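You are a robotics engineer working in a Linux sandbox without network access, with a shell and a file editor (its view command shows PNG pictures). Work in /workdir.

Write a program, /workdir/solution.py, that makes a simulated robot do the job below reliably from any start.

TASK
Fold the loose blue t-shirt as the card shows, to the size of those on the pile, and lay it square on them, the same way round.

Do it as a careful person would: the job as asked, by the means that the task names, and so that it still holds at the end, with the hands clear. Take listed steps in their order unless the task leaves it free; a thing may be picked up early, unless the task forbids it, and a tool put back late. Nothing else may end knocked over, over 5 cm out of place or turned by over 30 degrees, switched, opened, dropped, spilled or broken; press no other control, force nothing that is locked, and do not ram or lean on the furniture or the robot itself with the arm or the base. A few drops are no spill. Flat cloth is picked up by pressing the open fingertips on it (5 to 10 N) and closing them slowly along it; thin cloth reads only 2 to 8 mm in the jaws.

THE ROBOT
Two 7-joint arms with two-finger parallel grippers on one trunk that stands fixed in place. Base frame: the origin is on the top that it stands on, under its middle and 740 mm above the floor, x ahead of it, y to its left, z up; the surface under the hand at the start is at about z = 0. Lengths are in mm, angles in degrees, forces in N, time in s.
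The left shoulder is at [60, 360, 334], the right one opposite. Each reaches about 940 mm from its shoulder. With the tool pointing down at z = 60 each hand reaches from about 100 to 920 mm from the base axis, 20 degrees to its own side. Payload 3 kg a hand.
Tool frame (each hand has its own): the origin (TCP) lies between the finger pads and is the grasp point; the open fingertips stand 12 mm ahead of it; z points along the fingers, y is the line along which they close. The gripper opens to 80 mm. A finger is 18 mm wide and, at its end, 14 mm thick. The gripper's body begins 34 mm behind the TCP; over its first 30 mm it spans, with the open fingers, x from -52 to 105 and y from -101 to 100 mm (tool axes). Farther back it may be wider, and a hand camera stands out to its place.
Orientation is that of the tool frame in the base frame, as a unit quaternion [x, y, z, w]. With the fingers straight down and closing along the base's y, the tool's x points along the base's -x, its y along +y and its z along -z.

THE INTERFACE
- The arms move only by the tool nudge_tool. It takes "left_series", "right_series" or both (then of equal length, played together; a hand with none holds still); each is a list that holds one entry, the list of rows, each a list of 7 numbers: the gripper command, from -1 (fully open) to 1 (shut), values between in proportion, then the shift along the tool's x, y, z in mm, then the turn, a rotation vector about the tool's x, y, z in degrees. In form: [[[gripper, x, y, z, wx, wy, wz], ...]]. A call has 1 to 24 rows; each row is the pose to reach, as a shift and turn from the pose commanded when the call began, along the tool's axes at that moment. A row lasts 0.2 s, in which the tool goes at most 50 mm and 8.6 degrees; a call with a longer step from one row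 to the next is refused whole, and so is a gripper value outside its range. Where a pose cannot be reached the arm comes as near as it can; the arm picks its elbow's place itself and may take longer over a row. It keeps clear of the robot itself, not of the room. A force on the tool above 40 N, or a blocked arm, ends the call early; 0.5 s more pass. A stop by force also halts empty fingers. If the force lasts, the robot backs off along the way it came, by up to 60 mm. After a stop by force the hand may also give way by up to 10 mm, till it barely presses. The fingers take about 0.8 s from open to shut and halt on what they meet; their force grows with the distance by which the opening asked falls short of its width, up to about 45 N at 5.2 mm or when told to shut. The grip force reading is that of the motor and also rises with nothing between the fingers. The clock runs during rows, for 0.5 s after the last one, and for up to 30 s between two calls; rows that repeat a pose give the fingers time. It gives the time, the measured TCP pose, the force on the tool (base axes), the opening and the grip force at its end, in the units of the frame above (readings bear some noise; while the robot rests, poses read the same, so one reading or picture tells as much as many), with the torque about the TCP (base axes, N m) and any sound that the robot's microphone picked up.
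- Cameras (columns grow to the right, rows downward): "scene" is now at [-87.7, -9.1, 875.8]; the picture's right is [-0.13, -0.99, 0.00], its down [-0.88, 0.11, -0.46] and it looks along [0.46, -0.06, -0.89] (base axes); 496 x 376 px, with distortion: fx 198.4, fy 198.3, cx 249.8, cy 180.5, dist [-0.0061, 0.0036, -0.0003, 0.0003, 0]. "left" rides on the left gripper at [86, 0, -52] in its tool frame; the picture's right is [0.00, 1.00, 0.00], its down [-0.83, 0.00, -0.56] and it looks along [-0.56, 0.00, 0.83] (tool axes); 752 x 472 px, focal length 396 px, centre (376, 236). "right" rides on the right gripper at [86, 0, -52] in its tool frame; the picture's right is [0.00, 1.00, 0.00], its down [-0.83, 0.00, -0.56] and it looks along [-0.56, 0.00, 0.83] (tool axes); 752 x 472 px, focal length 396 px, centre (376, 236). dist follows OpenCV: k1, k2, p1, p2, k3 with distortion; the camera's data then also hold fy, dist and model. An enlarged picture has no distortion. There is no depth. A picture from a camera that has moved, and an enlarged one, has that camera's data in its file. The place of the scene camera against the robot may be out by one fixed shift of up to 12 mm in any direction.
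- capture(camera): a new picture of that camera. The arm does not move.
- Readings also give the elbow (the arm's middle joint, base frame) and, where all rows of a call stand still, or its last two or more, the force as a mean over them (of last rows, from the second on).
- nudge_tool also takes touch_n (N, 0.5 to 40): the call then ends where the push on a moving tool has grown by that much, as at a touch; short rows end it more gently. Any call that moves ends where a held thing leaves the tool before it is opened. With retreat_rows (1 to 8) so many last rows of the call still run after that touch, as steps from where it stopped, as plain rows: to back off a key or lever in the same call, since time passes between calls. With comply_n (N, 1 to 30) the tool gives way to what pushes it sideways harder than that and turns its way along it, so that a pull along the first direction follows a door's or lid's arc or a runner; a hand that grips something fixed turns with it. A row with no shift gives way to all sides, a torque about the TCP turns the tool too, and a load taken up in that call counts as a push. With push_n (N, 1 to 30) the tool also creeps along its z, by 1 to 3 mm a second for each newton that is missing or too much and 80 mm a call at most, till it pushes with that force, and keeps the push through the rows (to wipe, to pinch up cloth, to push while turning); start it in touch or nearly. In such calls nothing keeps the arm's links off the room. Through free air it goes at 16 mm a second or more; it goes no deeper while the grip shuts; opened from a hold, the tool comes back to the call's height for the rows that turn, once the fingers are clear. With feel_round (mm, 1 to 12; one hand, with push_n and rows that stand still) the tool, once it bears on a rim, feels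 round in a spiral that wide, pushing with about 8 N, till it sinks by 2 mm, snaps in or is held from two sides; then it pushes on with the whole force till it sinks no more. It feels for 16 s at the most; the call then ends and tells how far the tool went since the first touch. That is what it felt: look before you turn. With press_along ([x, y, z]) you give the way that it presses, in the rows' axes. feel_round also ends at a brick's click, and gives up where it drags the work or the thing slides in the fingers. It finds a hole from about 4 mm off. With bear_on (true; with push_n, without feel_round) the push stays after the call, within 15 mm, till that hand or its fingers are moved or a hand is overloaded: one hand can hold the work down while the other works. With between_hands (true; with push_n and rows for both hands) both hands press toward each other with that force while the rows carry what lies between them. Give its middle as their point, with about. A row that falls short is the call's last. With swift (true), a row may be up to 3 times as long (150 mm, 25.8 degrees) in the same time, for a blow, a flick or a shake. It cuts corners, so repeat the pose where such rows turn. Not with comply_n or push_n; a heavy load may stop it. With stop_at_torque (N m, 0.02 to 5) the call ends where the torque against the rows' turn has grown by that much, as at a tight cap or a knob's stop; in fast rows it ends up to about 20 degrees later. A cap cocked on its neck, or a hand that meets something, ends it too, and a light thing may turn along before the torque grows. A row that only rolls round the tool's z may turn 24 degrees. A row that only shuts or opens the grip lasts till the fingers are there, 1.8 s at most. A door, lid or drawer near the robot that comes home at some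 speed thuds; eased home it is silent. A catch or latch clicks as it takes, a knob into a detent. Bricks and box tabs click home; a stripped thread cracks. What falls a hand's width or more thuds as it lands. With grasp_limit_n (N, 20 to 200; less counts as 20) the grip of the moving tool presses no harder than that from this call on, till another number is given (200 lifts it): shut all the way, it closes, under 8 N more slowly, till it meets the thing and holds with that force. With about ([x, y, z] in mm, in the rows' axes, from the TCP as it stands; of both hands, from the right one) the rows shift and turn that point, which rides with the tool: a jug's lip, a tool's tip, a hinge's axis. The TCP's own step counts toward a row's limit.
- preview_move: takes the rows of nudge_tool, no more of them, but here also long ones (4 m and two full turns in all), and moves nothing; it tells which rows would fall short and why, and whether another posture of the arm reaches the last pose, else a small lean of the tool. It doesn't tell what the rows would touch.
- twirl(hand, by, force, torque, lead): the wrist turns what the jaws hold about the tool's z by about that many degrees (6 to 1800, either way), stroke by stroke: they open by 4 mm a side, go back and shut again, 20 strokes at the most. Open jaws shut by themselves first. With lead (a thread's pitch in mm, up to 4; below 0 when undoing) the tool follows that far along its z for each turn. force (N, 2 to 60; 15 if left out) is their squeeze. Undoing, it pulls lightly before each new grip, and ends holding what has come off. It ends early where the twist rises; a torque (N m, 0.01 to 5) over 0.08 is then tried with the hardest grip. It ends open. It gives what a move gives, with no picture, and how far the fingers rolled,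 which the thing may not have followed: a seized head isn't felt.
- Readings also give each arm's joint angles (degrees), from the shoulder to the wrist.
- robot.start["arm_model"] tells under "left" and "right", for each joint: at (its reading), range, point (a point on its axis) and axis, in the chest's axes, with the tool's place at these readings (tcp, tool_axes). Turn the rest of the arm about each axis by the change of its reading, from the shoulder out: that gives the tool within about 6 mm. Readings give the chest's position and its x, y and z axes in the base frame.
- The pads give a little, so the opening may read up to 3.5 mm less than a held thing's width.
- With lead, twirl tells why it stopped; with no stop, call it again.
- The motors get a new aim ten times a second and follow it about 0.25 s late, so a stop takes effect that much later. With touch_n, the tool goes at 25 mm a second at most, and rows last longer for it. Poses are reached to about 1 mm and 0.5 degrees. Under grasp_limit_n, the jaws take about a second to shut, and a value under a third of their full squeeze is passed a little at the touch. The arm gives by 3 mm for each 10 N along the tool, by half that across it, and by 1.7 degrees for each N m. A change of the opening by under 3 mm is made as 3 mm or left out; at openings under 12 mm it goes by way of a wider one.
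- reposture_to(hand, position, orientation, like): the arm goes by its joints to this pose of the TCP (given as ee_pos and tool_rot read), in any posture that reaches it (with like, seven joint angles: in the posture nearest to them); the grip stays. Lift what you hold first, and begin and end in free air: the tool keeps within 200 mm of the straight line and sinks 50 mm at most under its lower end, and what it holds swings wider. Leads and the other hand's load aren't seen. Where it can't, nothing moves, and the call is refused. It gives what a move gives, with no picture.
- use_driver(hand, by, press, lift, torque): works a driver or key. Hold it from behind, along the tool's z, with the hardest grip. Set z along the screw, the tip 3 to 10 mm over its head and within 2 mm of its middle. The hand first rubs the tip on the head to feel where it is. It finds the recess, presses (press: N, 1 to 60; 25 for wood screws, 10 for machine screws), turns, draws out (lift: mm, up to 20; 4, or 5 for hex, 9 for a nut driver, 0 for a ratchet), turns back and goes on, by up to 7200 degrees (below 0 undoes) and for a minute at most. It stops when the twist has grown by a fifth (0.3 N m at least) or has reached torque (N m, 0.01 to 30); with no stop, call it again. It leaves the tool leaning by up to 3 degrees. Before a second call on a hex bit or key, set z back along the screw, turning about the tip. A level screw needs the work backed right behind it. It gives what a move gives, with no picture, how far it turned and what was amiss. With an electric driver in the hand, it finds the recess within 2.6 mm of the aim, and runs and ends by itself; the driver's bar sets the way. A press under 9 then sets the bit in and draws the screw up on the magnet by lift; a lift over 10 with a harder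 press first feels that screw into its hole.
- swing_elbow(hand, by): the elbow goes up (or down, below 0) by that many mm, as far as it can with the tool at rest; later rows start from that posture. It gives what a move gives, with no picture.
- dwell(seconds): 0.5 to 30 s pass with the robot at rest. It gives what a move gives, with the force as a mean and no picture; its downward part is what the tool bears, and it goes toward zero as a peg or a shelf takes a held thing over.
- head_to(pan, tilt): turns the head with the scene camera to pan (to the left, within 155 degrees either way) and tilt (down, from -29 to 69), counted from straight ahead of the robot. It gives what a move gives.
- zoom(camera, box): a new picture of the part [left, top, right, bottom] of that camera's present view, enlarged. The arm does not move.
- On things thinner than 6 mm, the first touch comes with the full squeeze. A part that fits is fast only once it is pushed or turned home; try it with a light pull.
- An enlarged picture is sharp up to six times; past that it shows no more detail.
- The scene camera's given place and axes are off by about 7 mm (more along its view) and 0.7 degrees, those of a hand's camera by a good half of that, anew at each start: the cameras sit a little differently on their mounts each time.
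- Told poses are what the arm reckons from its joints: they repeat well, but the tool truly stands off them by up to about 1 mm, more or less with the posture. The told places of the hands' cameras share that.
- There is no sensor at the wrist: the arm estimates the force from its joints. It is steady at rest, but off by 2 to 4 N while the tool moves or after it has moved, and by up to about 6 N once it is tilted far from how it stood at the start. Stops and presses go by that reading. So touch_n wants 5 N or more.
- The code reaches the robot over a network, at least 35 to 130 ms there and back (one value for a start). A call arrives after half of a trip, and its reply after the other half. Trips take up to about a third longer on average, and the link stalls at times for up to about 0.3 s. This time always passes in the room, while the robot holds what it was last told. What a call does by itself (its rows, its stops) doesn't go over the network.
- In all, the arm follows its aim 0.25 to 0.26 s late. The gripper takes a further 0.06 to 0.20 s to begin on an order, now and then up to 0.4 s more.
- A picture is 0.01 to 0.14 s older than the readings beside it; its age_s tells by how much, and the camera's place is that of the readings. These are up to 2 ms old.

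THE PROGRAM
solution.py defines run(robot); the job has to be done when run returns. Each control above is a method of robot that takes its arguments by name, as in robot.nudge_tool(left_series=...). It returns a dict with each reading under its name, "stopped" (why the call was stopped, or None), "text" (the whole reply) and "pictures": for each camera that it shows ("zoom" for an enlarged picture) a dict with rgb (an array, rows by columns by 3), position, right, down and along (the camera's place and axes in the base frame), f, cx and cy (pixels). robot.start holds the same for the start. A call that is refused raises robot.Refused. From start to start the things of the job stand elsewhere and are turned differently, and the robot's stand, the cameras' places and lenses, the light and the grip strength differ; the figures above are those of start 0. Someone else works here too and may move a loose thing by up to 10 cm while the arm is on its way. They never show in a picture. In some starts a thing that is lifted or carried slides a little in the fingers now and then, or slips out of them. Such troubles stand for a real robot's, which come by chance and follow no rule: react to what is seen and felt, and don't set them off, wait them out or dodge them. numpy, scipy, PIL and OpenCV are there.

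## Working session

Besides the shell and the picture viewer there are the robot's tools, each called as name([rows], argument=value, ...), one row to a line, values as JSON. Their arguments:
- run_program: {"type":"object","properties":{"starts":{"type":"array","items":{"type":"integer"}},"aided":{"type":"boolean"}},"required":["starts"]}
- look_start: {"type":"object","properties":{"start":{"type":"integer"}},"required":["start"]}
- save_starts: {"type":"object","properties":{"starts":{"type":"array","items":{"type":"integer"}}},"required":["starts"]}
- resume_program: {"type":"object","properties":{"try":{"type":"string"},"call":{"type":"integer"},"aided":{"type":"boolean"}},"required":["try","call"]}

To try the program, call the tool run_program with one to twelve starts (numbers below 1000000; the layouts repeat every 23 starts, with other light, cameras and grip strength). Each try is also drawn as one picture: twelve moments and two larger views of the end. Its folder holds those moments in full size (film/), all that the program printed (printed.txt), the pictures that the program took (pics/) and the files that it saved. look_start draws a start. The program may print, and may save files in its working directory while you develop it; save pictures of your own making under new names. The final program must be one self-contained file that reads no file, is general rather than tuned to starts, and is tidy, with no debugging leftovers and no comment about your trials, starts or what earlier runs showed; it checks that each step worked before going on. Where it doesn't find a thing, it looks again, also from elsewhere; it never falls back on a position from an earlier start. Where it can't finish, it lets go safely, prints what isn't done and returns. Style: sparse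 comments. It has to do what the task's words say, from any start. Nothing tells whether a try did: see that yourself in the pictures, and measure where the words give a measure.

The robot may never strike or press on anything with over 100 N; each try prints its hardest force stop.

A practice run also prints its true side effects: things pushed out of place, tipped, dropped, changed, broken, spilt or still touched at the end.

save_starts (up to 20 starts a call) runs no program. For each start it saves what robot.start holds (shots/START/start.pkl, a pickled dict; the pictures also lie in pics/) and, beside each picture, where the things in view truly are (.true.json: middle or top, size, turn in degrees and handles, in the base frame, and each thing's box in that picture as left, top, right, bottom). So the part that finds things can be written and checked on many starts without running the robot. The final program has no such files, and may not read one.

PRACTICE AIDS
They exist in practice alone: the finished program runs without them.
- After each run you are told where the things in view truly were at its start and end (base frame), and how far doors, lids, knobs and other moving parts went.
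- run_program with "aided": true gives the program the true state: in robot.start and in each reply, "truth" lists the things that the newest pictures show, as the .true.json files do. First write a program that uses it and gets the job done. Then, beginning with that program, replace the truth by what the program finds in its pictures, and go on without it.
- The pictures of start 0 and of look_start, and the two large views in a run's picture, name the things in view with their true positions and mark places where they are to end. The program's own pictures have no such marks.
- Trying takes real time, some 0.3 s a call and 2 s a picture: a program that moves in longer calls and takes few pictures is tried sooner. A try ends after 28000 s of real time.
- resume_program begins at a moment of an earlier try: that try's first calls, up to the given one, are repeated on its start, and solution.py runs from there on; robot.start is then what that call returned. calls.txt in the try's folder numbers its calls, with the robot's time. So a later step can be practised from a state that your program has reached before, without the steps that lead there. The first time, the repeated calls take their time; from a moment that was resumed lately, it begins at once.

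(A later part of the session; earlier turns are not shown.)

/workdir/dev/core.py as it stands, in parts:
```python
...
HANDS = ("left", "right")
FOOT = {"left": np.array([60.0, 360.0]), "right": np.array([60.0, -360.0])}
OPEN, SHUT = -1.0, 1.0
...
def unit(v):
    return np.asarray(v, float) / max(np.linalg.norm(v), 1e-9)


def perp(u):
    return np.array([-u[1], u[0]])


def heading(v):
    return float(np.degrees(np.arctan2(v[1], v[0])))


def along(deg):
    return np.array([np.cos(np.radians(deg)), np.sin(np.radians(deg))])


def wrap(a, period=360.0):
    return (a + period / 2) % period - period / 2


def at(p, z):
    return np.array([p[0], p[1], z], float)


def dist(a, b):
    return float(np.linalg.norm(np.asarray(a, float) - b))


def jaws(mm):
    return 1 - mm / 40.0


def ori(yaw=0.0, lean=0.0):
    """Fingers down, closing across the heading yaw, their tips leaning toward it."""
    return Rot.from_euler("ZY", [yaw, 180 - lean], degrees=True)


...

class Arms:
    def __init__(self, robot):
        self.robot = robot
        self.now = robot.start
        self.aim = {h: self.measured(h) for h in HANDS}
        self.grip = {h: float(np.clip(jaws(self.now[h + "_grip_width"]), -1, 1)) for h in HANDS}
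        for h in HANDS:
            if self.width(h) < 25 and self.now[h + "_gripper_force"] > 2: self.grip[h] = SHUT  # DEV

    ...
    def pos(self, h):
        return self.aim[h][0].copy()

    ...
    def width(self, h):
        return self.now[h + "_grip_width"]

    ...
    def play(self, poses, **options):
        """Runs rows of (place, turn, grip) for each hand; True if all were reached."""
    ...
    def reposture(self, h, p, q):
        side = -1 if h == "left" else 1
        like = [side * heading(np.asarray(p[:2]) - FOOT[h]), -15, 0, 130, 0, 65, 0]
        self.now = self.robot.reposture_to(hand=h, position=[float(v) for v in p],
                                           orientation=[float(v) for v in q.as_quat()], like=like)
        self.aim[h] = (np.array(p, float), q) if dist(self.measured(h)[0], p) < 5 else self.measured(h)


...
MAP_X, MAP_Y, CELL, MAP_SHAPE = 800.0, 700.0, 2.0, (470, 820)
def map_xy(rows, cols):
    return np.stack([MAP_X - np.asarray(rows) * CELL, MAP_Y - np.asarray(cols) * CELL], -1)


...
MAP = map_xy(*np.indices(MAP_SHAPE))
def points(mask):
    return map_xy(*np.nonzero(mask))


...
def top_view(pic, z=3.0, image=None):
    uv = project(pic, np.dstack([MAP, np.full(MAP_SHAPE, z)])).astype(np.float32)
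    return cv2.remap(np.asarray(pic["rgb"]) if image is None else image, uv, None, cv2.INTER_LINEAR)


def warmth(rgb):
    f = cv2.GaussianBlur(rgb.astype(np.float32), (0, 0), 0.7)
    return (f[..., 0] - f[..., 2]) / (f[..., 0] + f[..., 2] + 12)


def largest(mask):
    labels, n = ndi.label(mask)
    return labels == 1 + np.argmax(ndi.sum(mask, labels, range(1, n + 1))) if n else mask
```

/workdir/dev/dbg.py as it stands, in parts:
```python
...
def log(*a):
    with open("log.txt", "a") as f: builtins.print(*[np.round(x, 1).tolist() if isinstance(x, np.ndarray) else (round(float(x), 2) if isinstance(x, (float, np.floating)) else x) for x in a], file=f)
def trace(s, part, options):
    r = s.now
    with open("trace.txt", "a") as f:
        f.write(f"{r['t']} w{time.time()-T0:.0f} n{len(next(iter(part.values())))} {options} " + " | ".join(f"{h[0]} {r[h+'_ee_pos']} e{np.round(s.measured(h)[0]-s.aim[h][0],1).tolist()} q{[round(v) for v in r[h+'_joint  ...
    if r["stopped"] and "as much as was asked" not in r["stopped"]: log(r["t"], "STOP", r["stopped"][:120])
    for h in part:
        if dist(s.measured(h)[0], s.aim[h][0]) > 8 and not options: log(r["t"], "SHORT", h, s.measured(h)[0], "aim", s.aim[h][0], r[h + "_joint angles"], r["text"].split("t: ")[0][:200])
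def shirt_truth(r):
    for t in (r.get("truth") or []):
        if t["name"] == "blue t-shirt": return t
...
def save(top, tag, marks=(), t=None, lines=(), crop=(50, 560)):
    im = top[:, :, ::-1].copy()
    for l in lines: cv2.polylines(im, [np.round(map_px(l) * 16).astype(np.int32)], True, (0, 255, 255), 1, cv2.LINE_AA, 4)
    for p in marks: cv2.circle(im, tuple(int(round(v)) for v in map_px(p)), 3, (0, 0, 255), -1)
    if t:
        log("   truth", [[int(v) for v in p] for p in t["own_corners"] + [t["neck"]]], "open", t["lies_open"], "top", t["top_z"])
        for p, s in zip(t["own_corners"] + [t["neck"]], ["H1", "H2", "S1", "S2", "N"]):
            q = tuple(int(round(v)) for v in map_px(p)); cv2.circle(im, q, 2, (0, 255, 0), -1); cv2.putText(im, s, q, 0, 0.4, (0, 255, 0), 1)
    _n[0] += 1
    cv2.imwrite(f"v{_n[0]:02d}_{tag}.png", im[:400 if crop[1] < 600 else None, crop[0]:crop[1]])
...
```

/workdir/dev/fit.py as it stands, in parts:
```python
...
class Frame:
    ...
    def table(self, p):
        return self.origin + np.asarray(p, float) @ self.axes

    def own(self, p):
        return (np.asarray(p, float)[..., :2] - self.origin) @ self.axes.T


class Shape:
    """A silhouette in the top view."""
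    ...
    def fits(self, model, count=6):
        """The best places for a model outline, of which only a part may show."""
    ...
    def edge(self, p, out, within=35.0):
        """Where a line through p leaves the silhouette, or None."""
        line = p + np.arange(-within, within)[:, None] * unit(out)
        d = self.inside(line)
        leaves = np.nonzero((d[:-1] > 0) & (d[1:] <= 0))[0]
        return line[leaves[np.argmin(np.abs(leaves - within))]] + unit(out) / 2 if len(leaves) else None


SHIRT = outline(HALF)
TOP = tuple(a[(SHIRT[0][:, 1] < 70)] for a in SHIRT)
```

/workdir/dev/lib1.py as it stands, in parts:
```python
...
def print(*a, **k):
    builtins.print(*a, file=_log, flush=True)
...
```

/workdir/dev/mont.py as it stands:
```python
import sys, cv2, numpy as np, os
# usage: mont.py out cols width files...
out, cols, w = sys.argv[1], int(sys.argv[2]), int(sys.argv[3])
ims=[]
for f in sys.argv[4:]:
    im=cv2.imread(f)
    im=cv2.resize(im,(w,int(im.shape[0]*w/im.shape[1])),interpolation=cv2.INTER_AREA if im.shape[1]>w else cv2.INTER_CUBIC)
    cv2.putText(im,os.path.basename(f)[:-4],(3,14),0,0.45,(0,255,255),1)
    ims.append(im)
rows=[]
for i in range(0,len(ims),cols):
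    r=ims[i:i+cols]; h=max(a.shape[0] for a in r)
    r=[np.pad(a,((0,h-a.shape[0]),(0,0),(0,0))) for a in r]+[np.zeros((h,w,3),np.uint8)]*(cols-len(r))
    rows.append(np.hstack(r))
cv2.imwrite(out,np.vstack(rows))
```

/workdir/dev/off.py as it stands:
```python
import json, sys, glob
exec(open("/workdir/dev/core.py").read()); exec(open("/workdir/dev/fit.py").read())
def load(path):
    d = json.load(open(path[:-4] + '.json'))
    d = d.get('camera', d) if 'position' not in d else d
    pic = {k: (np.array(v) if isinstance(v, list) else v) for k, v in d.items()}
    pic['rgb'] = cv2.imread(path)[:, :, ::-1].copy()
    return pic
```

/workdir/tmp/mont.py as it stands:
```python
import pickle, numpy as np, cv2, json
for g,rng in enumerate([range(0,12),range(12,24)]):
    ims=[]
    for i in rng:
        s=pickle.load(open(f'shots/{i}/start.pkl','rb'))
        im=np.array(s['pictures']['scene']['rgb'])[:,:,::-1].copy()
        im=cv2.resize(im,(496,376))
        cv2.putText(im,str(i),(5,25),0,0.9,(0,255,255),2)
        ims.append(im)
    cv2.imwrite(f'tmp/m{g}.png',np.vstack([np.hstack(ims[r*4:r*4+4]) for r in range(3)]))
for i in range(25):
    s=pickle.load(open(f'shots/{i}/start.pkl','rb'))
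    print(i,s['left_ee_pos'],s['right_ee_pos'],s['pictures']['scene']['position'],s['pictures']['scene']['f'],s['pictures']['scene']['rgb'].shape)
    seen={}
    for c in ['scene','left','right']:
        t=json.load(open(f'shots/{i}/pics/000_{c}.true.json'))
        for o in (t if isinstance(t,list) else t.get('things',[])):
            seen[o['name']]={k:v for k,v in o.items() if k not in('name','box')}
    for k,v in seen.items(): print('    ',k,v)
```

resume_program(try="017_start1", call=48, aided=true)

```text
start 1: the program crashed; ended at 150 s after 21 calls; force stops 0; side effects: none; picture: runs/018_start1/film.png
truly, at the start (base frame, mm): blue t-shirt middle [180.0, -105.0, 26.0], its own corners (two of the hem, then the upper outer ends) [[121.0, -112.0, 6.0], [159.0, -74.0, 2.0], [181.0, -140.0, 1.0], [219.0, 36.0, 7.0]], the middle of its top edge [229.0, -79.0, 2.0], 20% lying open; folding card middle [557.0, -654.0, 133.0], turned -104.0 degrees; folded blue t-shirt middle [181.0, -579.0, 52.0], turned -71.0 degrees
truly, at the end (base frame, mm): blue t-shirt middle [392.0, 18.0, 6.0], its own corners (two of the hem, then the upper outer ends) [[631.0, -142.0, 15.0], [631.0, 180.0, 21.0], [250.0, 244.0, 6.0], [273.0, -206.0, 2.0]], the middle of its top edge [200.0, 17.0, 8.0], 88% lying open; folded blue t-shirt middle [181.0, -579.0, 52.0], turned -71.0 degrees; folded blue t-shirt middle [192.0, -576.0, 31.0], turned -70.0 degrees
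Traceback (most recent call last):
  File "solution.py", line 371, in run
    j.top_lay(160, 0, "v160")
    ~~~~~~~~~^^^^^^^^^^^^^^^^
  File "solution.py", line 353, in top_lay
    s.pinch({h: (p, ori(R[h] - turn), -f.down) for h, p in zip(HANDS, P)})
    ~~~~~~~^^^^^^^^^^^^^^^^^^^^^^^^^^^^^^^^^^^^^^^^^^^^^^^^^^^^^^^^^^^^^^^
  File "solution.py", line 334, in pinch
    a.play({h: [(at(p, low[h] + z), q, g) for z, g in [(10, jaws(mm)), (4, jaws(mm)), (0.8, jaws(mm)), (0.8, jaws(mm)), (0.8, SHUT), (0.8, SHUT)]] for h, (p, q) in spots.items()})
    ~~~~~~^^^^^^^^^^^^^^^^^^^^^^^^^^^^^^^^^^^^^^^^^^^^^^^^^^^^^^^^^^^^^^^^^^^^^^^^^^^^^^^^^^^^^^^^^^^^^^^^^^^^^^^^^^^^^^^^^^^^^^^^^^^^^^^^^^^^^^^^^^^^^^^^^^^^^^^^^^^^^^^^^^^^^^^^^
  File "solution.py", line 84, in play
    self.now = self.robot.nudge_tool(**series, **options)
               ~~~~~~~~~~~~~~~~~~~~~^^^^^^^^^^^^^^^^^^^^^
Refused: row 1 steps farther than a row can; nothing moved
```

```bash
cd /workdir && cut -c1-200 runs/018_start1/log.txt; python dev/mont.py tmp/m.png 4 450 $(ls runs/018_start1/pics/*scene.png | tail -4) $(ls runs/018_start1/v0*.png | tail -4)
```

```text
   truth [[311, -176, 11], [243, 141, 10], [561, 265, 1], [608, -156, 31], [548, 105, 21]] open 0.73 top 37.0
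a 0.38
  fine left [9.3, 1.7]
  fine right [23.1, 4.2]
pinch 124.9 {'left': ([253.6, 119.6, 14.3], 2.7, 6.0), 'right': ([320.5, -171.4, 14.6], 2.7, 5.0)}
L 300.33
hang [[159.0, -141.0, 493.0], [153.0, 183.0, 494.0], [114.0, 199.0, 101.0], [150.0, -192.0, 127.0]] 2.3 2.7 500
   truth [[631, -142, 15], [631, 180, 21], [250, 244, 6], [273, -206, 2], [200, 17, 8]] open 0.88 top 33.0
hem 0.51
148.3 SHORT left [209.7, 168.7, 204.3] aim [208.2, 170.9, 120.0] [-4.6, -98.8, 70.2, 174.0, 71.4, 100.7, -88.5] 
148.3 SHORT right [211.3, -148.8, 186.6] aim [211.2, -149.1, 120.0] [4.4, -72.0, 66.9, 173.8, 65.3, 74.4, -80.3] 
  fine left [9.5, 0.1]
  fine right [32.5, 0.3]
149.4 SHORT left [212.0, 166.7, 194.3] aim [229.7, 171.1, 30.0] [-5.6, -98.6, 73.1, 173.5, 73.9, 101.0, -89.0] 
149.4 SHORT right [221.9, -148.8, 147.4] aim [255.7, -148.6, 30.0] [-1.4, -67.1, 77.3, 173.3, 74.8, 68.7, -85.1] 
```

View /workdir/tmp/m.png

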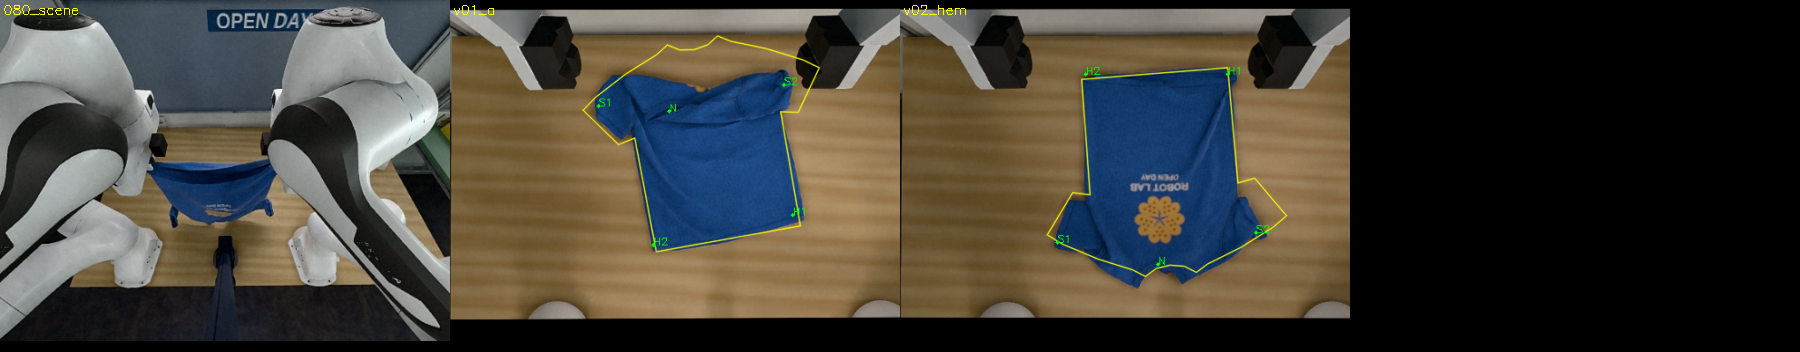

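```bash
cd /workdir
cat > tmp/t3.py <<'EOF'
exec(open('/workdir/dev/off.py').read())
import pickle
for k in range(23):
    f = glob.glob(f'shots/{k}/pics/*scene.png')[0]
    pic = load(f); tj = json.load(open(f[:-4] + '.true.json'))
    top = top_view(pic, 0)
    w = ndi.binary_opening(warmth(top) > 0.16, iterations=2)
    far = [MAP_X - np.argmax(w[:, c]) * CELL for c in range(200, 450, 5) if w[:, c].any()]
    left = [MAP_Y - np.argmax(w[r]) * CELL for r in range(100, 300, 5) if w[r].any()]
    card = [t for t in tj['things'] if 'card' in t['name']]
    s = ''
    if card:
        c = card[0]; e = along(c['yaw']); 
        s = [np.round(np.array(c['centre'][:2]) - e * 210 + perp(e) * sg * 96).astype(int).tolist() for sg in (-1, 1)]
    pile = [(t['centre'], t['yaw']) for t in tj['things'] if 'folded' in t['name']]
    print(k, int(np.percentile(far, 80)), int(np.percentile(left, 80)), s, max(pile, key=lambda p: p[0][2]) if pile else None)
EOF
python tmp/t3.py; python dev/mont.py tmp/m.png 2 750 runs/010_start0/pics/004_left.png runs/018_start1/film/$(ls runs/018_start1/film | tail -1) $(ls runs/018_start1/pics/*_left.png | tail -1) $(ls runs/018_start1/pics/*_right.png | tail -1)
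```

```text
0 684 546 [[409, -344], [598, -377]] ([20.0, -588.0, 10.0], -93.0)
1 744 618 [[515, -427], [701, -473]] ([181.0, -579.0, 52.0], -71.0)
2 750 492 [[447, -498], [638, -481]] ([196.0, -602.0, 52.0], -115.0)
3 668 508 [[443, -505], [634, -525]] None
4 738 527 [[456, -354], [644, -390]] ([178.0, -621.0, 52.0], -86.0)
5 752 506 [[376, -481], [566, -451]] ([164.0, -570.0, 52.0], -72.0)
6 750 516 [[404, -328], [595, -345]] ([186.0, -565.0, 52.0], -97.0)
7 732 616 [[302, -426], [484, -367]] ([102.0, -571.0, 52.0], -76.0)
8 718 574 [[522, -253], [710, -289]] ([156.0, -581.0, 52.0], -111.0)
9 680 534 [[457, -323], [643, -369]] None
10 758 500 [[509, -474], [701, -480]] ([262.0, -539.0, 52.0], -75.0)
11 744 630 [[397, -225], [588, -238]] ([121.0, -580.0, 52.0], -103.0)
12 698 552 [[410, -468], [590, -533]] ([52.0, -650.0, 52.0], -109.0)
13 704 550 [[422, -451], [612, -477]] None
14 746 630 [[392, -297], [580, -257]] ([185.0, -584.0, 52.0], -77.0)
15 680 546 [[410, -471], [593, -527]] ([104.0, -620.0, 52.0], -81.0)
16 732 612 [[436, -373], [627, -390]] ([110.0, -585.0, 52.0], -88.0)
17 732 496 [[432, -423], [620, -387]] ([145.0, -617.0, 52.0], -97.0)
18 670 536 [[462, -314], [652, -344]] ([63.0, -584.0, 52.0], -86.0)
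19 730 490 [[495, -320], [686, -337]] ([155.0, -707.0, 52.0], -71.0)
20 734 536 [[465, -379], [649, -432]] ([167.0, -591.0, 52.0], -93.0)
21 742 594 [[441, -306], [631, -276]] ([159.0, -588.0, 52.0], -108.0)
22 762 516 [[520, -503], [712, -507]] ([258.0, -662.0, 52.0], -81.0)
```

View /workdir/tmp/m.png

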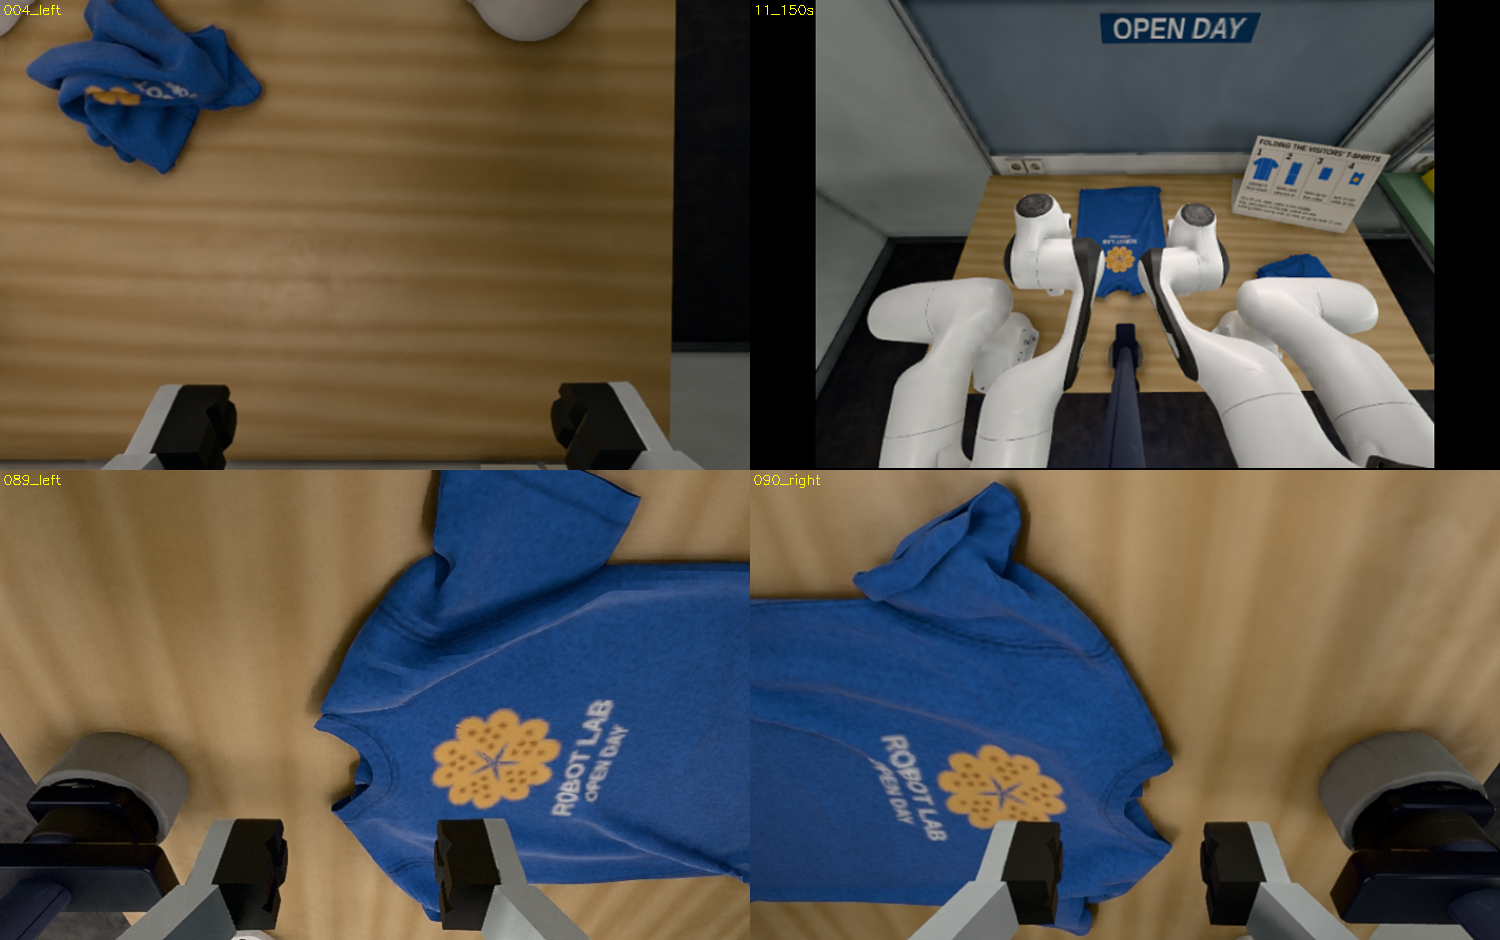

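```bash
cd /workdir
cat > dev/room.py <<'EOF'


# Balls (x, y, z, radius in tool axes) that cover a hand, its camera and its wrist.
BALLS = np.array([(0, 72, -62, 32), (0, -72, -62, 32), (0, 26, -70, 38), (0, -26, -70, 38), (80, 0, -60, 28),
                  (-30, 0, -56, 24), (0, 0, -135, 50), (0, 0, -205, 58), (0, 0, -275, 58)], float)
RADII = np.r_[BALLS[:, 3], 64]


def skeleton(h, p, q):
    """The balls' middles for one or many turns of the hand; the last is the middle of the wrist."""
    m = q.as_matrix().reshape(-1, 3, 3)
    balls = np.asarray(p, float) + BALLS[:, :3] @ m.transpose(0, 2, 1)
    z = m[:, :, 2]
    joint = p - 210 * z
    back = at(FOOT[h], 650) - joint
    back -= z * (back * z).sum(1, keepdims=True)
    wrist = joint + 88 * back / np.linalg.norm(back, axis=1, keepdims=True)
    return np.concatenate([balls, wrist[:, None]], 1)


def apart(poses):
    a, b = (skeleton(h, *poses[h][:2])[0] for h in HANDS)
    return float((np.linalg.norm(a[:, None] - b, axis=2) - RADII[:, None] - RADII).min())


class Room:
    def __init__(self, wall, card_x, card_y):
        self.wall, self.card_x, self.card_y = wall, card_x, card_y

    def margin(self, h, p, q):
        """The least of a hand's clearance and of what is left of the arm's reach."""
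        s = skeleton(h, p, q)
        x, y, z = np.moveaxis(s, -1, 0)
        gaps = [self.wall + 15 * (z - RADII > 110) - x,
                np.maximum.reduce([y - self.card_y, self.card_x - x, z - 275]),
                np.hypot(x - np.clip(x, 0, np.where(z - RADII < 130, 40, 0)), y) - 38, z + 12]
        gaps += [np.maximum(np.hypot(x - fx, y - fy) - np.where(z - RADII < 60, 105, 85), z - 420) for fx, fy in FOOT.values()]
        reach = np.linalg.norm(s[:, -1] - at(FOOT[h], 334), axis=1)
        return np.minimum.reduce([(np.minimum.reduce(gaps) - RADII).min(1), reach - 222, 700 - reach])

    def turn(self, h, spots, yaws, rolls=(0,)):
        """The plainest turn (yaw, lean, roll) that suits all spots, and its margin; yaws maps each to a cost."""
        out = heading(np.asarray(spots[0])[:2] - FOOT[h])
        options = np.array([(yaw, lean, roll, cost + abs(lean) + 1.5 * abs(roll) + 0.08 * abs(yaw - out))
                            for yaw, cost in yaws.items() for lean in range(-36, 37, 6) for roll in rolls])
        q = ori(*options[:, :3].T)
        margin = np.min([self.margin(h, p, q) for p in spots], 0)
        margin = np.minimum(margin, 2 * (150 - np.abs(options[:, 0] - out)))
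        best = np.argmin(options[:, 3] + 4 * np.maximum(16 - margin, 0) + 30 * np.maximum(-margin, 0))
        return tuple(options[best, :3]), float(margin[best])
EOF
python - <<'EOF'
s = open('/workdir/dev/core.py').read()
old = s[s.index("def ori("):s.index("class Arms")]
s = s.replace(old, '''def ori(yaw=0.0, lean=0.0, roll=0.0):
    """Fingers down, closing across the heading yaw; their tips lean toward it and roll to its left."""
    return Rot.from_euler("ZYX", np.stack(np.broadcast_arrays(yaw, 180 - np.asarray(lean), -np.asarray(roll)), -1), degrees=True)


''')
open('/workdir/dev/core.py', 'w').write(s)
EOF
sed -i 's#exec(open("/workdir/dev/fit.py").read())#&; exec(open("/workdir/dev/room.py").read())#' dev/off.py
cat > tmp/t.py <<'EOF'
exec(open('/workdir/dev/off.py').read())
print(ori(0,0,20).apply([0,0,1]), ori(0,20).apply([0,0,1]), ori(0,0,20).apply([0,1,0]))
R = Room(744, 300, -300)
import time; t=time.time()
for h,p,yaw in [("left",(209.7,168.7,120),-90),("left",(253.6,119.6,120),-90),("right",(647,-112,60),148),("right",(647,-112,14),-32),("left",(319.9,273.8,16),0),("left",(170,165,16),0),("left",(132,128,16),17),("left",(114,-80,16),-45),("left",(122,-170,16),-45),("left",(715,165,480),0)]:
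    print(h,p,R.margin(h,np.array(p,float),ori(yaw)).round(), R.turn(h,[np.array(p,float), np.array([*p[:2],max(120,p[2])])],{yaw:0}))
print(time.time()-t)
EOF
python tmp/t.py
```

```text
[ 1.15079156e-16  3.42020143e-01 -9.39692621e-01] [ 0.34202014  0.         -0.93969262] [-4.18853874e-17  9.39692621e-01  3.42020143e-01]
left (209.7, 168.7, 120) [-67.] ((np.float64(-90.0), np.float64(-30.0), np.float64(0.0)), 32.95145489702318)
left (253.6, 119.6, 120) [-1.] ((np.float64(-90.0), np.float64(-6.0), np.float64(0.0)), 16.560174128725237)
right (647, -112, 60) [1.] ((np.float64(148.0), np.float64(-18.0), np.float64(0.0)), 35.200342987077875)
right (647, -112, 14) [27.] ((np.float64(-32.0), np.float64(0.0), np.float64(0.0)), 26.845812975209242)
left (319.9, 273.8, 16) [-7.] ((np.float64(0.0), np.float64(-18.0), np.float64(0.0)), 30.56034925630732)
left (170, 165, 16) [-48.] ((np.float64(0.0), np.float64(-36.0), np.float64(0.0)), 8.642727219950189)
left (132, 128, 16) [-33.] ((np.float64(17.0), np.float64(-36.0), np.float64(0.0)), -21.12750717096924)
left (114, -80, 16) [-37.] ((np.float64(-45.0), np.float64(-36.0), np.float64(0.0)), 13.553411985959357)
left (122, -170, 16) [3.] ((np.float64(-45.0), np.float64(6.0), np.float64(0.0)), 6.81812529178373)
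left (715, 165, 480) [-14.] ((np.float64(0.0), np.float64(24.0), np.float64(0.0)), 15.370888282966803)
0.0053691864013671875
```

```bash
cd /workdir && python - <<'EOF'
s = open('dev/fit.py').read()
s = s.replace('''

SHIRT = outline''', '''
    def tip(self, p, out, within=45.0):
        """The farthest point in a direction, near p, or None."""
        near = self.points[np.linalg.norm(self.points - p, axis=1) < within]
        if not len(near):
            return None
        k = near @ unit(out)
        return near[k > k.max() - 2.5].mean(0) + unit(out) * 2


SHIRT = outline''')
open('dev/fit.py', 'w').write(s)
EOF
cat > dev/job.py <<'EOF'


class Trouble(Exception):
    """A step did not work; the job looks again and goes on from what it sees."""


class Spot:
    """A place on the cloth's edge and the way out of the cloth there; a corner also has the way to its tip."""

    def __init__(self, p, out, tip=None, inset=12.0, opening=36.0, thick=2.4):
        self.p, self.out, self.inset, self.opening, self.thick = np.array(p, float), unit(out), inset, opening, thick
        self.tip = None if tip is None else unit(tip)

    def middle(self):
        side = 0 if self.tip is None else 22 * (self.tip - self.out * (self.tip @ self.out))
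        return self.p - self.inset * self.out - side

    def yaws(self, play=(0, 15, -15, 30, -30)):
        return {wrap(heading(self.out) + s + d): 1.2 * abs(d) for s in (90, -90) for d in play}


def blue(rgb):
    return ndi.binary_opening(warmth(rgb) < -0.25)


class Job:
    def __init__(self, robot):
        self.robot = robot
        self.arms = Arms(robot)
        self.room = Room(742, 290, -400)
        self.turns = {h: (0, 0, 0) for h in HANDS}
        self.skew = {h: 0.0 for h in HANDS}

    def go(self, ways, smooth=False, **options):
        """Moves each hand through its (place, turn, grip); a turn is (yaw, lean, roll)."""
        full = {}
        for h, way in ways.items():
            full[h] = []
            for p, turn, grip in ((*w, None, None)[:3] for w in ([way] if isinstance(way, tuple) else way)):
                self.turns[h] = self.turns[h] if turn is None else turn
                full[h].append((p, ori(*self.turns[h]), grip))
        if not (self.arms.glide if smooth else self.arms.move)(full, **options):
            raise Trouble("a move fell short")

    def park(self, hands=HANDS):
        places = {"left": ([self.room.wall - 310, 70, 620], (0, -27, 0)), "right": ([380, -400, 420], (0, 0, 0))}
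        ways = {}
        for h in hands:
            p, (goal, turn) = self.arms.pos(h), places[h]
            ways[h] = [(at(p, max(p[2], 110)),), (at(0.7 * p + 0.3 * np.array(goal), max(p[2], 330)), tuple(np.add(self.turns[h], turn) / 2), OPEN), (goal, turn)]
        self.go(ways)
        for h in hands:
            if abs(self.arms.now[h + "_joint angles"][2]) > 35:
                self.arms.reposture(h, places[h][0], ori(*places[h][1]))

    def look(self, tag="", model=SHIRT):
        self.park()
        reply = self.robot.capture(camera="left")
        self.top = top_view(reply["pictures"]["left"])
        self.shape = Shape(ndi.binary_fill_holes(largest(blue(self.top) & (MAP[..., 1] > -380))))
        if model is not None:
            self.frame = self.shape.fits(model)[0]
        save(self.top, tag, t=shirt_truth(reply), lines=[] if model is None else [self.frame.table(np.vstack([model[0][:len(model[0]) // 2], model[0][len(model[0]) // 2:][::-1]]))])  # DEV

    def take(self, spots, yaws=None):
        """Pinches the cloth's edge at one spot for each hand, after a close look at it."""
        turns = {}
        for h, s in spots.items():
            turns[h], margin = self.room.turn(h, [at(s.middle(), 14), at(s.middle(), 100)], yaws[h] if yaws else s.yaws())
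            log("  take", h, s.middle(), np.array(turns[h]), margin)  # DEV
        self.go({h: [(at(s.middle(), 240), turns[h], jaws(s.opening)), (at(s.middle(), 100),)] for h, s in spots.items()})
        rows = {}
        for h, s in spots.items():
            near = Shape(blue(top_view(self.robot.capture(camera=h)["pictures"][h], s.thick)))
            p = near.edge(s.p, s.out) if s.tip is None else near.tip(s.p, s.tip)
            log("  fine", h, None if p is None else p - s.p)  # DEV
            if p is None:
                raise Trouble("the cloth is not where it was")
            s.p = p
            yaw, lean, _ = turns[h]
            roll = np.degrees(np.arctan2(s.thick - 2.4, s.opening + 14)) * np.sign(along(yaw - 90) @ s.out)
            turns[h] = (yaw, lean, -roll)
            low = 12 * np.cos(np.radians(lean)) + 9 * abs(np.sin(np.radians(lean))) + s.thick / 2 - 0.4
            steps = [(10, s.opening), (4, s.opening), (0, s.opening), (0, s.opening), (0, 0), (0, 0)]
            rows[h] = [(at(s.middle(), low + z), ori(*turns[h]), jaws(mm)) for z, mm in steps]
        self.go({h: (r[0][0] + [0, 0, 12], turns[h]) for h, r in rows.items()})
        self.arms.play(rows)
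        log("  pinch", self.arms.now["t"], {h: (self.arms.now[h + "_ee_pos"], self.arms.width(h), self.arms.now[h + "_wrist_force"][2]) for h in spots})  # DEV
        self.holding(spots)

    def holding(self, hands):
        if not all(0.9 < self.arms.width(h) < 30 for h in hands):
            raise Trouble("the cloth is not in the fingers")

    def let_go(self, hands=HANDS):
        self.go({h: [(None, None, jaws(26)), (self.arms.pos(h) + [0, 0, 45],)] for h in hands})

    def carry(self, path, yaws, **options):
        """Moves the hands through places {hand: place}, each with the yaw given for it and the lean that it needs."""
        ways = {h: [] for h in yaws[0]}
        for places, yaw in zip(path, yaws):
            for h in ways:
                turn, margin = self.room.turn(h, [places[h]], {yaw[h]: 0})
                if margin < 5: log("  tight", h, places[h], np.array(turn), margin)  # DEV
                ways[h].append((places[h], turn))
        self.go(ways, **options)
        self.holding(ways)
EOF
cat > dev/e14.py <<'EOF'
def pair(c, z, span, down=0.0):
    e = perp(along(down)) * span / 2
    return {"left": at(np.add(c, e), z), "right": at(np.subtract(c, e), z)}
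def hem_lay(j, double):
    f = j.frame; a = j.arms; wall = j.room.wall
    P = sorted((f.table([sg * 166, 458]) for sg in (1, -1)), key=lambda p: -p[1])
    e = unit(P[0] - P[1])
    j.take({h: Spot(p, e * sg, e * sg + f.down) for h, p, sg in zip(HANDS, P, (1, -1))})
    L = dist(a.pos("left"), a.pos("right")); log("L", L)
    L += 6; Y = [{h: 0 for h in HANDS}] * 9
    if double:
        j.carry([pair((300, 0), 250, L), pair((260, 0), 490, L), pair((200, 0), 490, L)], Y, smooth=True)
        j.carry([pair((200, 0), 455, L), pair((420, 0), 280, L), pair((wall - 70, 0), 300, L)], Y, smooth=True)
        j.robot.capture(camera="scene")
        j.carry([pair((wall - 35, 0), 490, L)], Y, smooth=True)
    else:
        j.carry([pair((330, 0), 250, L), pair((500, 0), 490, L), pair((wall - 35, 0), 490, L)], Y, smooth=True)
    r = j.robot.capture(camera="scene"); log("hang", shirt_truth(r)["own_corners"], shirt_truth(r)["neck"])
    x = wall - 35
    j.carry([pair((x, 0), 460, L), pair((x - 50, 0), 425, L), pair((x - 360, 0), 130, L), pair((x - 470, 0), 22, L)], Y, smooth=True)
    j.let_go(); j.look("B")
def sleeves(j):
    f = j.frame; a = j.arms
    sp = {}
    for h in HANDS:
        sg = np.sign(f.side[1]) * (1 if h == "left" else -1)
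        out = unit(np.array([sg * 0.95, 0.3]) @ f.axes)
        sp[h] = Spot(j.shape.tip(f.table([sg * 250, 125]), out, 70), out, out, inset=14)
    j.take(sp)
    goal = {h: f.table([np.sign(f.side[1]) * (1 if h == "left" else -1) * 264, 108]) for h in HANDS}
    j.go({h: [(at(a.pos(h), 45),), (at(goal[h], 45),), (at(goal[h], 18),)] for h in HANDS}, step=25)
    j.let_go(); j.look("pulled")
def fold(j, h, spot, sg, target, tag):
    f = j.frame; a = j.arms
    mirror = lambda yaw: wrap(2 * (f.heading + 180) - yaw)
    j.take({h: spot})
    p = a.pos(h)[:2]; goal = f.table(target); r = dist(p, goal) / 2
    y0 = j.turns[h][0]; y1 = y0 + wrap(mirror(y0) - y0, 180)
    ts = np.linspace(0, np.pi, 6)[1:]
    j.carry([{h: at(p + (goal - p) * (1 - np.cos(t)) / 2, 22 + min(r, 100) * 0.7 * np.sin(t))} for t in ts], [{h: y0 + (y1 - y0) * t / np.pi} for t in ts], step=30)
    j.let_go([h]); j.look(tag, None)
def run(robot):
    j = Job(robot); j.turns["left"] = (0, -34, 0); j.look("a")
    hem_lay(j, True)
    sleeves(j)
    f = j.frame; W = 104
    for h in HANDS:
        sg = np.sign(f.side[1]) * (1 if h == "left" else -1); m = np.array([sg, 1])
        cuff = Spot(f.table([240, 157] * m), ([0.81, 0.58] * m) @ f.axes)
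        hem = lambda: Spot(j.shape.tip(f.table([150, 450] * m), m @ f.axes, 60), f.side * sg, m @ f.axes)
        steps = [lambda: fold(j, h, cuff, sg, [2 * W - 230, 150] * m, h + "sleeve"), lambda: fold(j, h, hem(), sg, [2 * W - 158, 442] * m, h + "hem")]
        for s in steps if h == "left" else steps[::-1]: s()
EOF
cat dev/core.py dev/fit.py dev/room.py dev/dbg.py dev/job.py dev/e14.py > solution.py
```

```text
(no output)
```

resume_program(try="017_start1", call=48, aided=true)

```text
start 1: the program ran to its end; ended at 245 s after 59 calls; force stops 0; side effects: none; picture: runs/019_start1/film.png
truly, at the start (base frame, mm): blue t-shirt middle [180.0, -105.0, 26.0], its own corners (two of the hem, then the upper outer ends) [[121.0, -112.0, 6.0], [159.0, -74.0, 2.0], [181.0, -140.0, 1.0], [219.0, 36.0, 7.0]], the middle of its top edge [229.0, -79.0, 2.0], 20% lying open; folding card middle [557.0, -654.0, 133.0], turned -104.0 degrees; folded blue t-shirt middle [181.0, -579.0, 52.0], turned -71.0 degrees
truly, at the end (base frame, mm): blue t-shirt middle [470.0, -29.0, 11.0], its own corners (two of the hem, then the upper outer ends) [[228.0, -82.0, 12.0], [232.0, 4.0, 31.0], [595.0, -6.0, 12.0], [550.0, -4.0, 51.0]], the middle of its top edge [678.0, -31.0, 2.0], 46% lying open
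```

```bash
cd /workdir && cut -c1-200 runs/019_start1/log.txt; python dev/mont.py tmp/m.png 4 450 $(ls runs/019_start1/pics/*scene.png | tail -2) $(ls runs/019_start1/v0*.png | tail -6)
```

```text
   truth [[311, -176, 11], [243, 141, 10], [561, 265, 1], [608, -156, 31], [548, 105, 21]] open 0.73 top 37.0
  take left [244.7, 126.5] [9.7, -18.0, 0.0] 28.2
  take right [296.4, -177.1] [9.7, -12.0, 0.0] 30.2
  fine left [14.7, 3.7]
  fine right [31.4, 14.6]
  pinch 128.5 {'left': ([258.6, 128.2, 16.3], 4.9, 2.6), 'right': ([328.8, -162.7, 15.9], 3.8, 6.5)}
L 300.69
hang [[696.0, -156.0, 476.0], [709.0, 153.0, 480.0], [731.0, 197.0, 117.0], [745.0, -238.0, 149.0]] [730.0, -18.0, 51.0]
   truth [[211, -157, 7], [229, 161, 9], [605, 246, 6], [583, -254, 10], [690, -14, 2]] open 0.96 top 27.0
  take left [585.7, 235.2] [16.8, 0.0, 0.0] 56.0
  take right [574.3, -249.5] [-18.3, 0.0, 0.0] 50.17
  fine left [5.6, -0.3]
  fine right [3.1, 11.5]
  pinch 166.8 {'left': ([591.6, 231.9, 14.1], 3.4, 6.1), 'right': ([578.4, -238.1, 14.9], 4.2, 2.8)}
   truth [[229, -175, 5], [250, 157, 8], [603, 242, 10], [582, -284, 14], [676, -24, 2]] open 0.9 top 31.0
  take left [533.4, 202.6] [34.6, 0.0, 0.0] 56.0
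  fine left [5.4, -7.8]
  pinch 184.5 {'left': ([538.7, 192.0, 14.4], 5.3, 3.2)}
   truth [[229, -176, 5], [251, 99, 17], [596, -24, 24], [584, -280, 14], [679, -22, 2]] open 0.69 top 41.0
  take left [253.6, 105.6] [-1.0, -6.0, 0.0] 24.96
  fine left [10.0, 2.0]
  pinch 205.6 {'left': ([264.3, 107.3, 14.9], 8.0, 3.7)}
   truth [[224, -177, 5], [229, 14, 31], [595, -22, 24], [582, -280, 14], [679, -21, 2]] open 0.67 top 38.0
  take right [227.9, -172.1] [-1.0, -30.0, 0.0] 31.11
  fine right [12.0, 10.0]
  pinch 223.2 {'right': ([240.9, -162.3, 17.4], 3.8, 4.1)}
   truth [[227, -84, 11], [230, 2, 31], [593, -22, 24], [554, -274, 15], [678, -23, 2]] open 0.6 top 38.0
  take right [525.4, -257.8] [-36.6, 0.0, 0.0] 52.39
  fine right [14.6, 19.7]
  pinch 236.5 {'right': ([540.6, -238.7, 14.9], 3.8, 4.6)}
   truth [[228, -82, 12], [232, 4, 31], [595, -6, 12], [550, -4, 51], [678, -31, 2]] open 0.46 top 51.0
```

View /workdir/tmp/m.png

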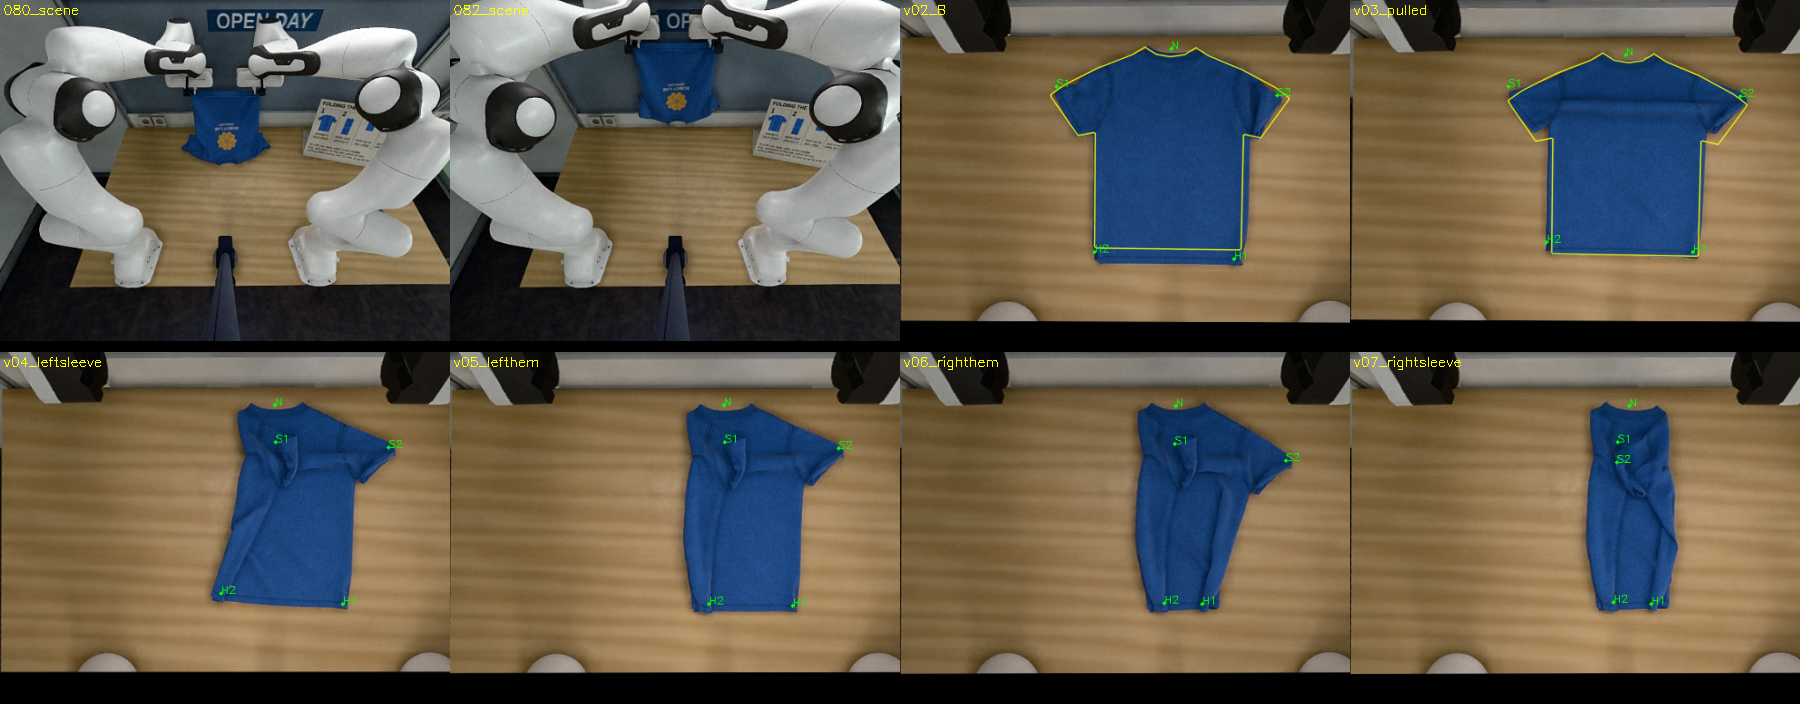

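```bash
cd /workdir
grep -n "" runs/019_start1/calls.txt | sed -n '49,68p' | cut -d: -f2 | tr '\n' ';'; ls runs/019_start1/pics/ | grep left.png | tr '\n' ' '
cat > tmp/t.py <<'EOF'
exec(open('/workdir/dev/off.py').read())
pic = load(sys.argv[1])
top = top_view(pic)
m = ndi.binary_fill_holes(largest(warmth(top) < -0.1))
m = ndi.binary_fill_holes(largest(ndi.binary_opening(warmth(top) < -0.25)))
s = Shape(m); f = s.fits(SHIRT)[0]
c = max(cv2.findContours(m.astype(np.uint8), cv2.RETR_EXTERNAL, cv2.CHAIN_APPROX_NONE)[0], key=len)
ap = cv2.approxPolyDP(c, 1.2, True)[:, 0]
print(f.origin, f.heading, f.own(map_xy(ap[:, 1], ap[:, 0])).round().astype(int).tolist())
big = cv2.resize(top[20:330, 190:520, ::-1], None, fx=2.5, fy=2.5, interpolation=cv2.INTER_CUBIC)
cv2.imwrite('tmp/m.png', cv2.convertScaleAbs(big, alpha=1.5))
EOF
```

```text
49 116.4 s nudge_tool;50 116.5 s capture;51 120.0 s nudge_tool;52 120.1 s capture;53 120.3 s capture;54 121.7 s nudge_tool;55 128.5 s nudge_tool;56 133.4 s nudge_tool;57 137.6 s nudge_tool;58 137.7 s capture;59 140.3 s nudge_tool;60 140.3 s capture;61 145.4 s nudge_tool;62 147.2 s nudge_tool;63 151.6 s nudge_tool;64 157.4 s reposture_to;65 157.5 s capture;66 161.9 s nudge_tool;67 162.0 s capture;68 162.1 s capture;067_left.png 069_left.png 071_left.png 088_left.png 091_left.png 099_left.png 101_left.png 110_left.png 112_left.png 119_left.png 129_left.png 138_left.png 
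```

```bash
cd /workdir && python tmp/t.py runs/019_start1/pics/088_left.png; head -12 runs/019_start1/trace.txt | cut -c1-300
```

```text
[693.16198495 -12.13620888] 179.24690881510486 [[-259, 109], [-259, 115], [-212, 200], [-172, 199], [-168, 313], [-170, 439], [-164, 481], [-154, 491], [166, 489], [164, 473], [176, 433], [179, 399], [181, 211], [187, 201], [203, 203], [206, 198], [216, 170], [251, 120], [251, 112], [241, 102], [227, 96], [177, 55], [132, 33], [80, 16], [66, 4], [28, 15], [-12, 15], [-28, 12], [-48, 0], [-66, 12], [-144, 39], [-197, 70], [-211, 88], [-229, 90]]
116.4 w1 n5 {} l [433.2, 69.2, 620.5] e[1.2, -0.8, 0.5] q[12, 10, 22, 62, 15, 131, 42] w79.4 g0.0 F[-0.1, 0.8, 0.9] | r [379.8, -400.1, 420.0] e[-0.2, -0.1, 0.0] q[-34, -47, 20, 144, 15, 82, -22] w79.4 g0.1 F[1.7, -0.4, -1.5]
120.0 w4 n12 {} l [244.0, 125.0, 101.3] e[-0.7, -1.5, 1.3] q[14, -7, 36, 166, 36, 35, 26] w36.1 g0.1 F[-0.6, 0.0, 0.6] | r [297.3, -178.0, 99.9] e[0.9, -0.9, -0.1] q[-32, -17, 77, 165, 40, 38, -3] w36.5 g0.1 F[2.0, -1.2, -0.5]
121.7 w9 n2 {} l [258.6, 128.5, 37.5] e[-0.8, -1.7, 0.5] q[12, 12, 32, 163, 26, 19, 29] w36.1 g0.1 F[-0.9, -0.3, -0.2] | r [328.6, -163.1, 36.1] e[0.7, -0.5, -0.3] q[-86, -22, 131, 155, 52, 31, -13] w36.5 g0.2 F[2.8, -2.1, -1.2]
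128.5 w35 n6 {} l [258.6, 128.2, 16.3] e[-0.8, -2.0, 1.3] q[14, 18, 30, 162, 24, 14, 30] w4.9 g6.6 F[1.0, -1.8, 2.6] | r [328.8, -162.7, 15.9] e[0.9, -0.1, 1.5] q[-91, -26, 137, 153, 58, 30, -18] w3.8 g23.5 F[1.4, -0.3, 6.5]
133.4 w52 n18 {} l [200.3, 152.7, 490.8] e[0.3, -0.6, 0.8] q[19, -61, 19, 139, 17, 100, 31] w4.9 g6.0 F[-0.8, -4.1, -0.3] | r [200.7, -152.3, 489.4] e[0.7, 1.0, -0.6] q[0, -68, 27, 138, 26, 106, 18] w3.8 g23.0 F[2.6, 0.0, -2.0]
137.6 w66 n18 {} l [672.0, 151.5, 298.9] e[0.0, -1.8, -1.1] q[1, 20, 20, 98, -7, 64, 23] w4.9 g5.6 F[-0.5, -2.6, -0.5] | r [672.7, -154.1, 298.9] e[0.7, -0.8, -1.1] q[-26, 28, 53, 98, -24, 67, 34] w3.8 g22.9 F[0.6, 1.9, -0.1]
140.3 w75 n10 {} l [707.3, 151.6, 489.3] e[0.3, -1.7, -0.7] q[2, 12, 19, 86, -11, 66, 23] w4.9 g6.7 F[-2.9, -4.4, -1.8] | r [707.8, -154.4, 489.8] e[0.8, -1.1, -0.2] q[-27, 18, 55, 85, -24, 69, 30] w3.8 g22.9 F[1.7, 0.9, -3.6]
145.4 w92 n22 {} l [235.9, 151.1, 22.5] e[-1.1, -2.2, 0.5] q[11, 14, 32, 167, 19, 15, 25] w4.9 g6.1 F[-1.2, -2.2, 0.1] | r [237.5, -153.3, 21.7] e[0.5, 0.0, -0.3] q[-10, 19, 44, 167, -13, 14, 47] w3.8 g22.8 F[2.9, 0.2, 0.4]
147.2 w96 n2 {} l [236.3, 152.2, 67.2] e[-0.7, -1.1, 0.2] q[8, 0, 40, 168, 30, 27, 19] w25.8 g0.1 F[-0.6, -1.2, 0.1] | r [238.1, -154.2, 66.7] e[1.1, -0.9, -0.3] q[-48, 10, 87, 170, 4, 24, 36] w25.8 g0.1 F[0.0, -0.6, -1.9]
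151.6 w98 n13 {} l [433.2, 69.1, 620.4] e[1.2, -0.9, 0.4] q[6, 11, 29, 62, 14, 131, 43] w80.2 g0.1 F[0.1, -0.8, -0.7] | r [380.1, -399.8, 420.0] e[0.1, 0.2, 0.0] q[-119, 68, 138, 141, -39, 98, 36] w79.4 g0.0 F[1.9, -0.1, -1.7]
161.9 w104 n13 {} l [585.3, 233.3, 99.3] e[-0.4, -1.9, -0.7] q[-4, 22, 17, 129, -12, 30, 39] w36.5 g0.1 F[-0.5, -0.6, 0.4] | r [574.2, -250.0, 99.9] e[-0.1, -0.5, -0.1] q[-3, 20, 15, 132, -10, 29, 38] w35.7 g0.0 F[1.2, -1.2, -1.4]
163.3 w107 n2 {} l [590.7, 232.8, 35.0] e[-0.6, -2.1, 0.2] q[-1, 32, 13, 126, -16, 24, 42] w36.5 g0.0 F[0.3, -0.6, 0.0] | r [577.3, -238.1, 34.5] e[-0.1, -0.2, -0.3] q[1, 30, 11, 129, -14, 22, 42] w35.7 g0.1 F[2.9, 0.2, 0.3]
```

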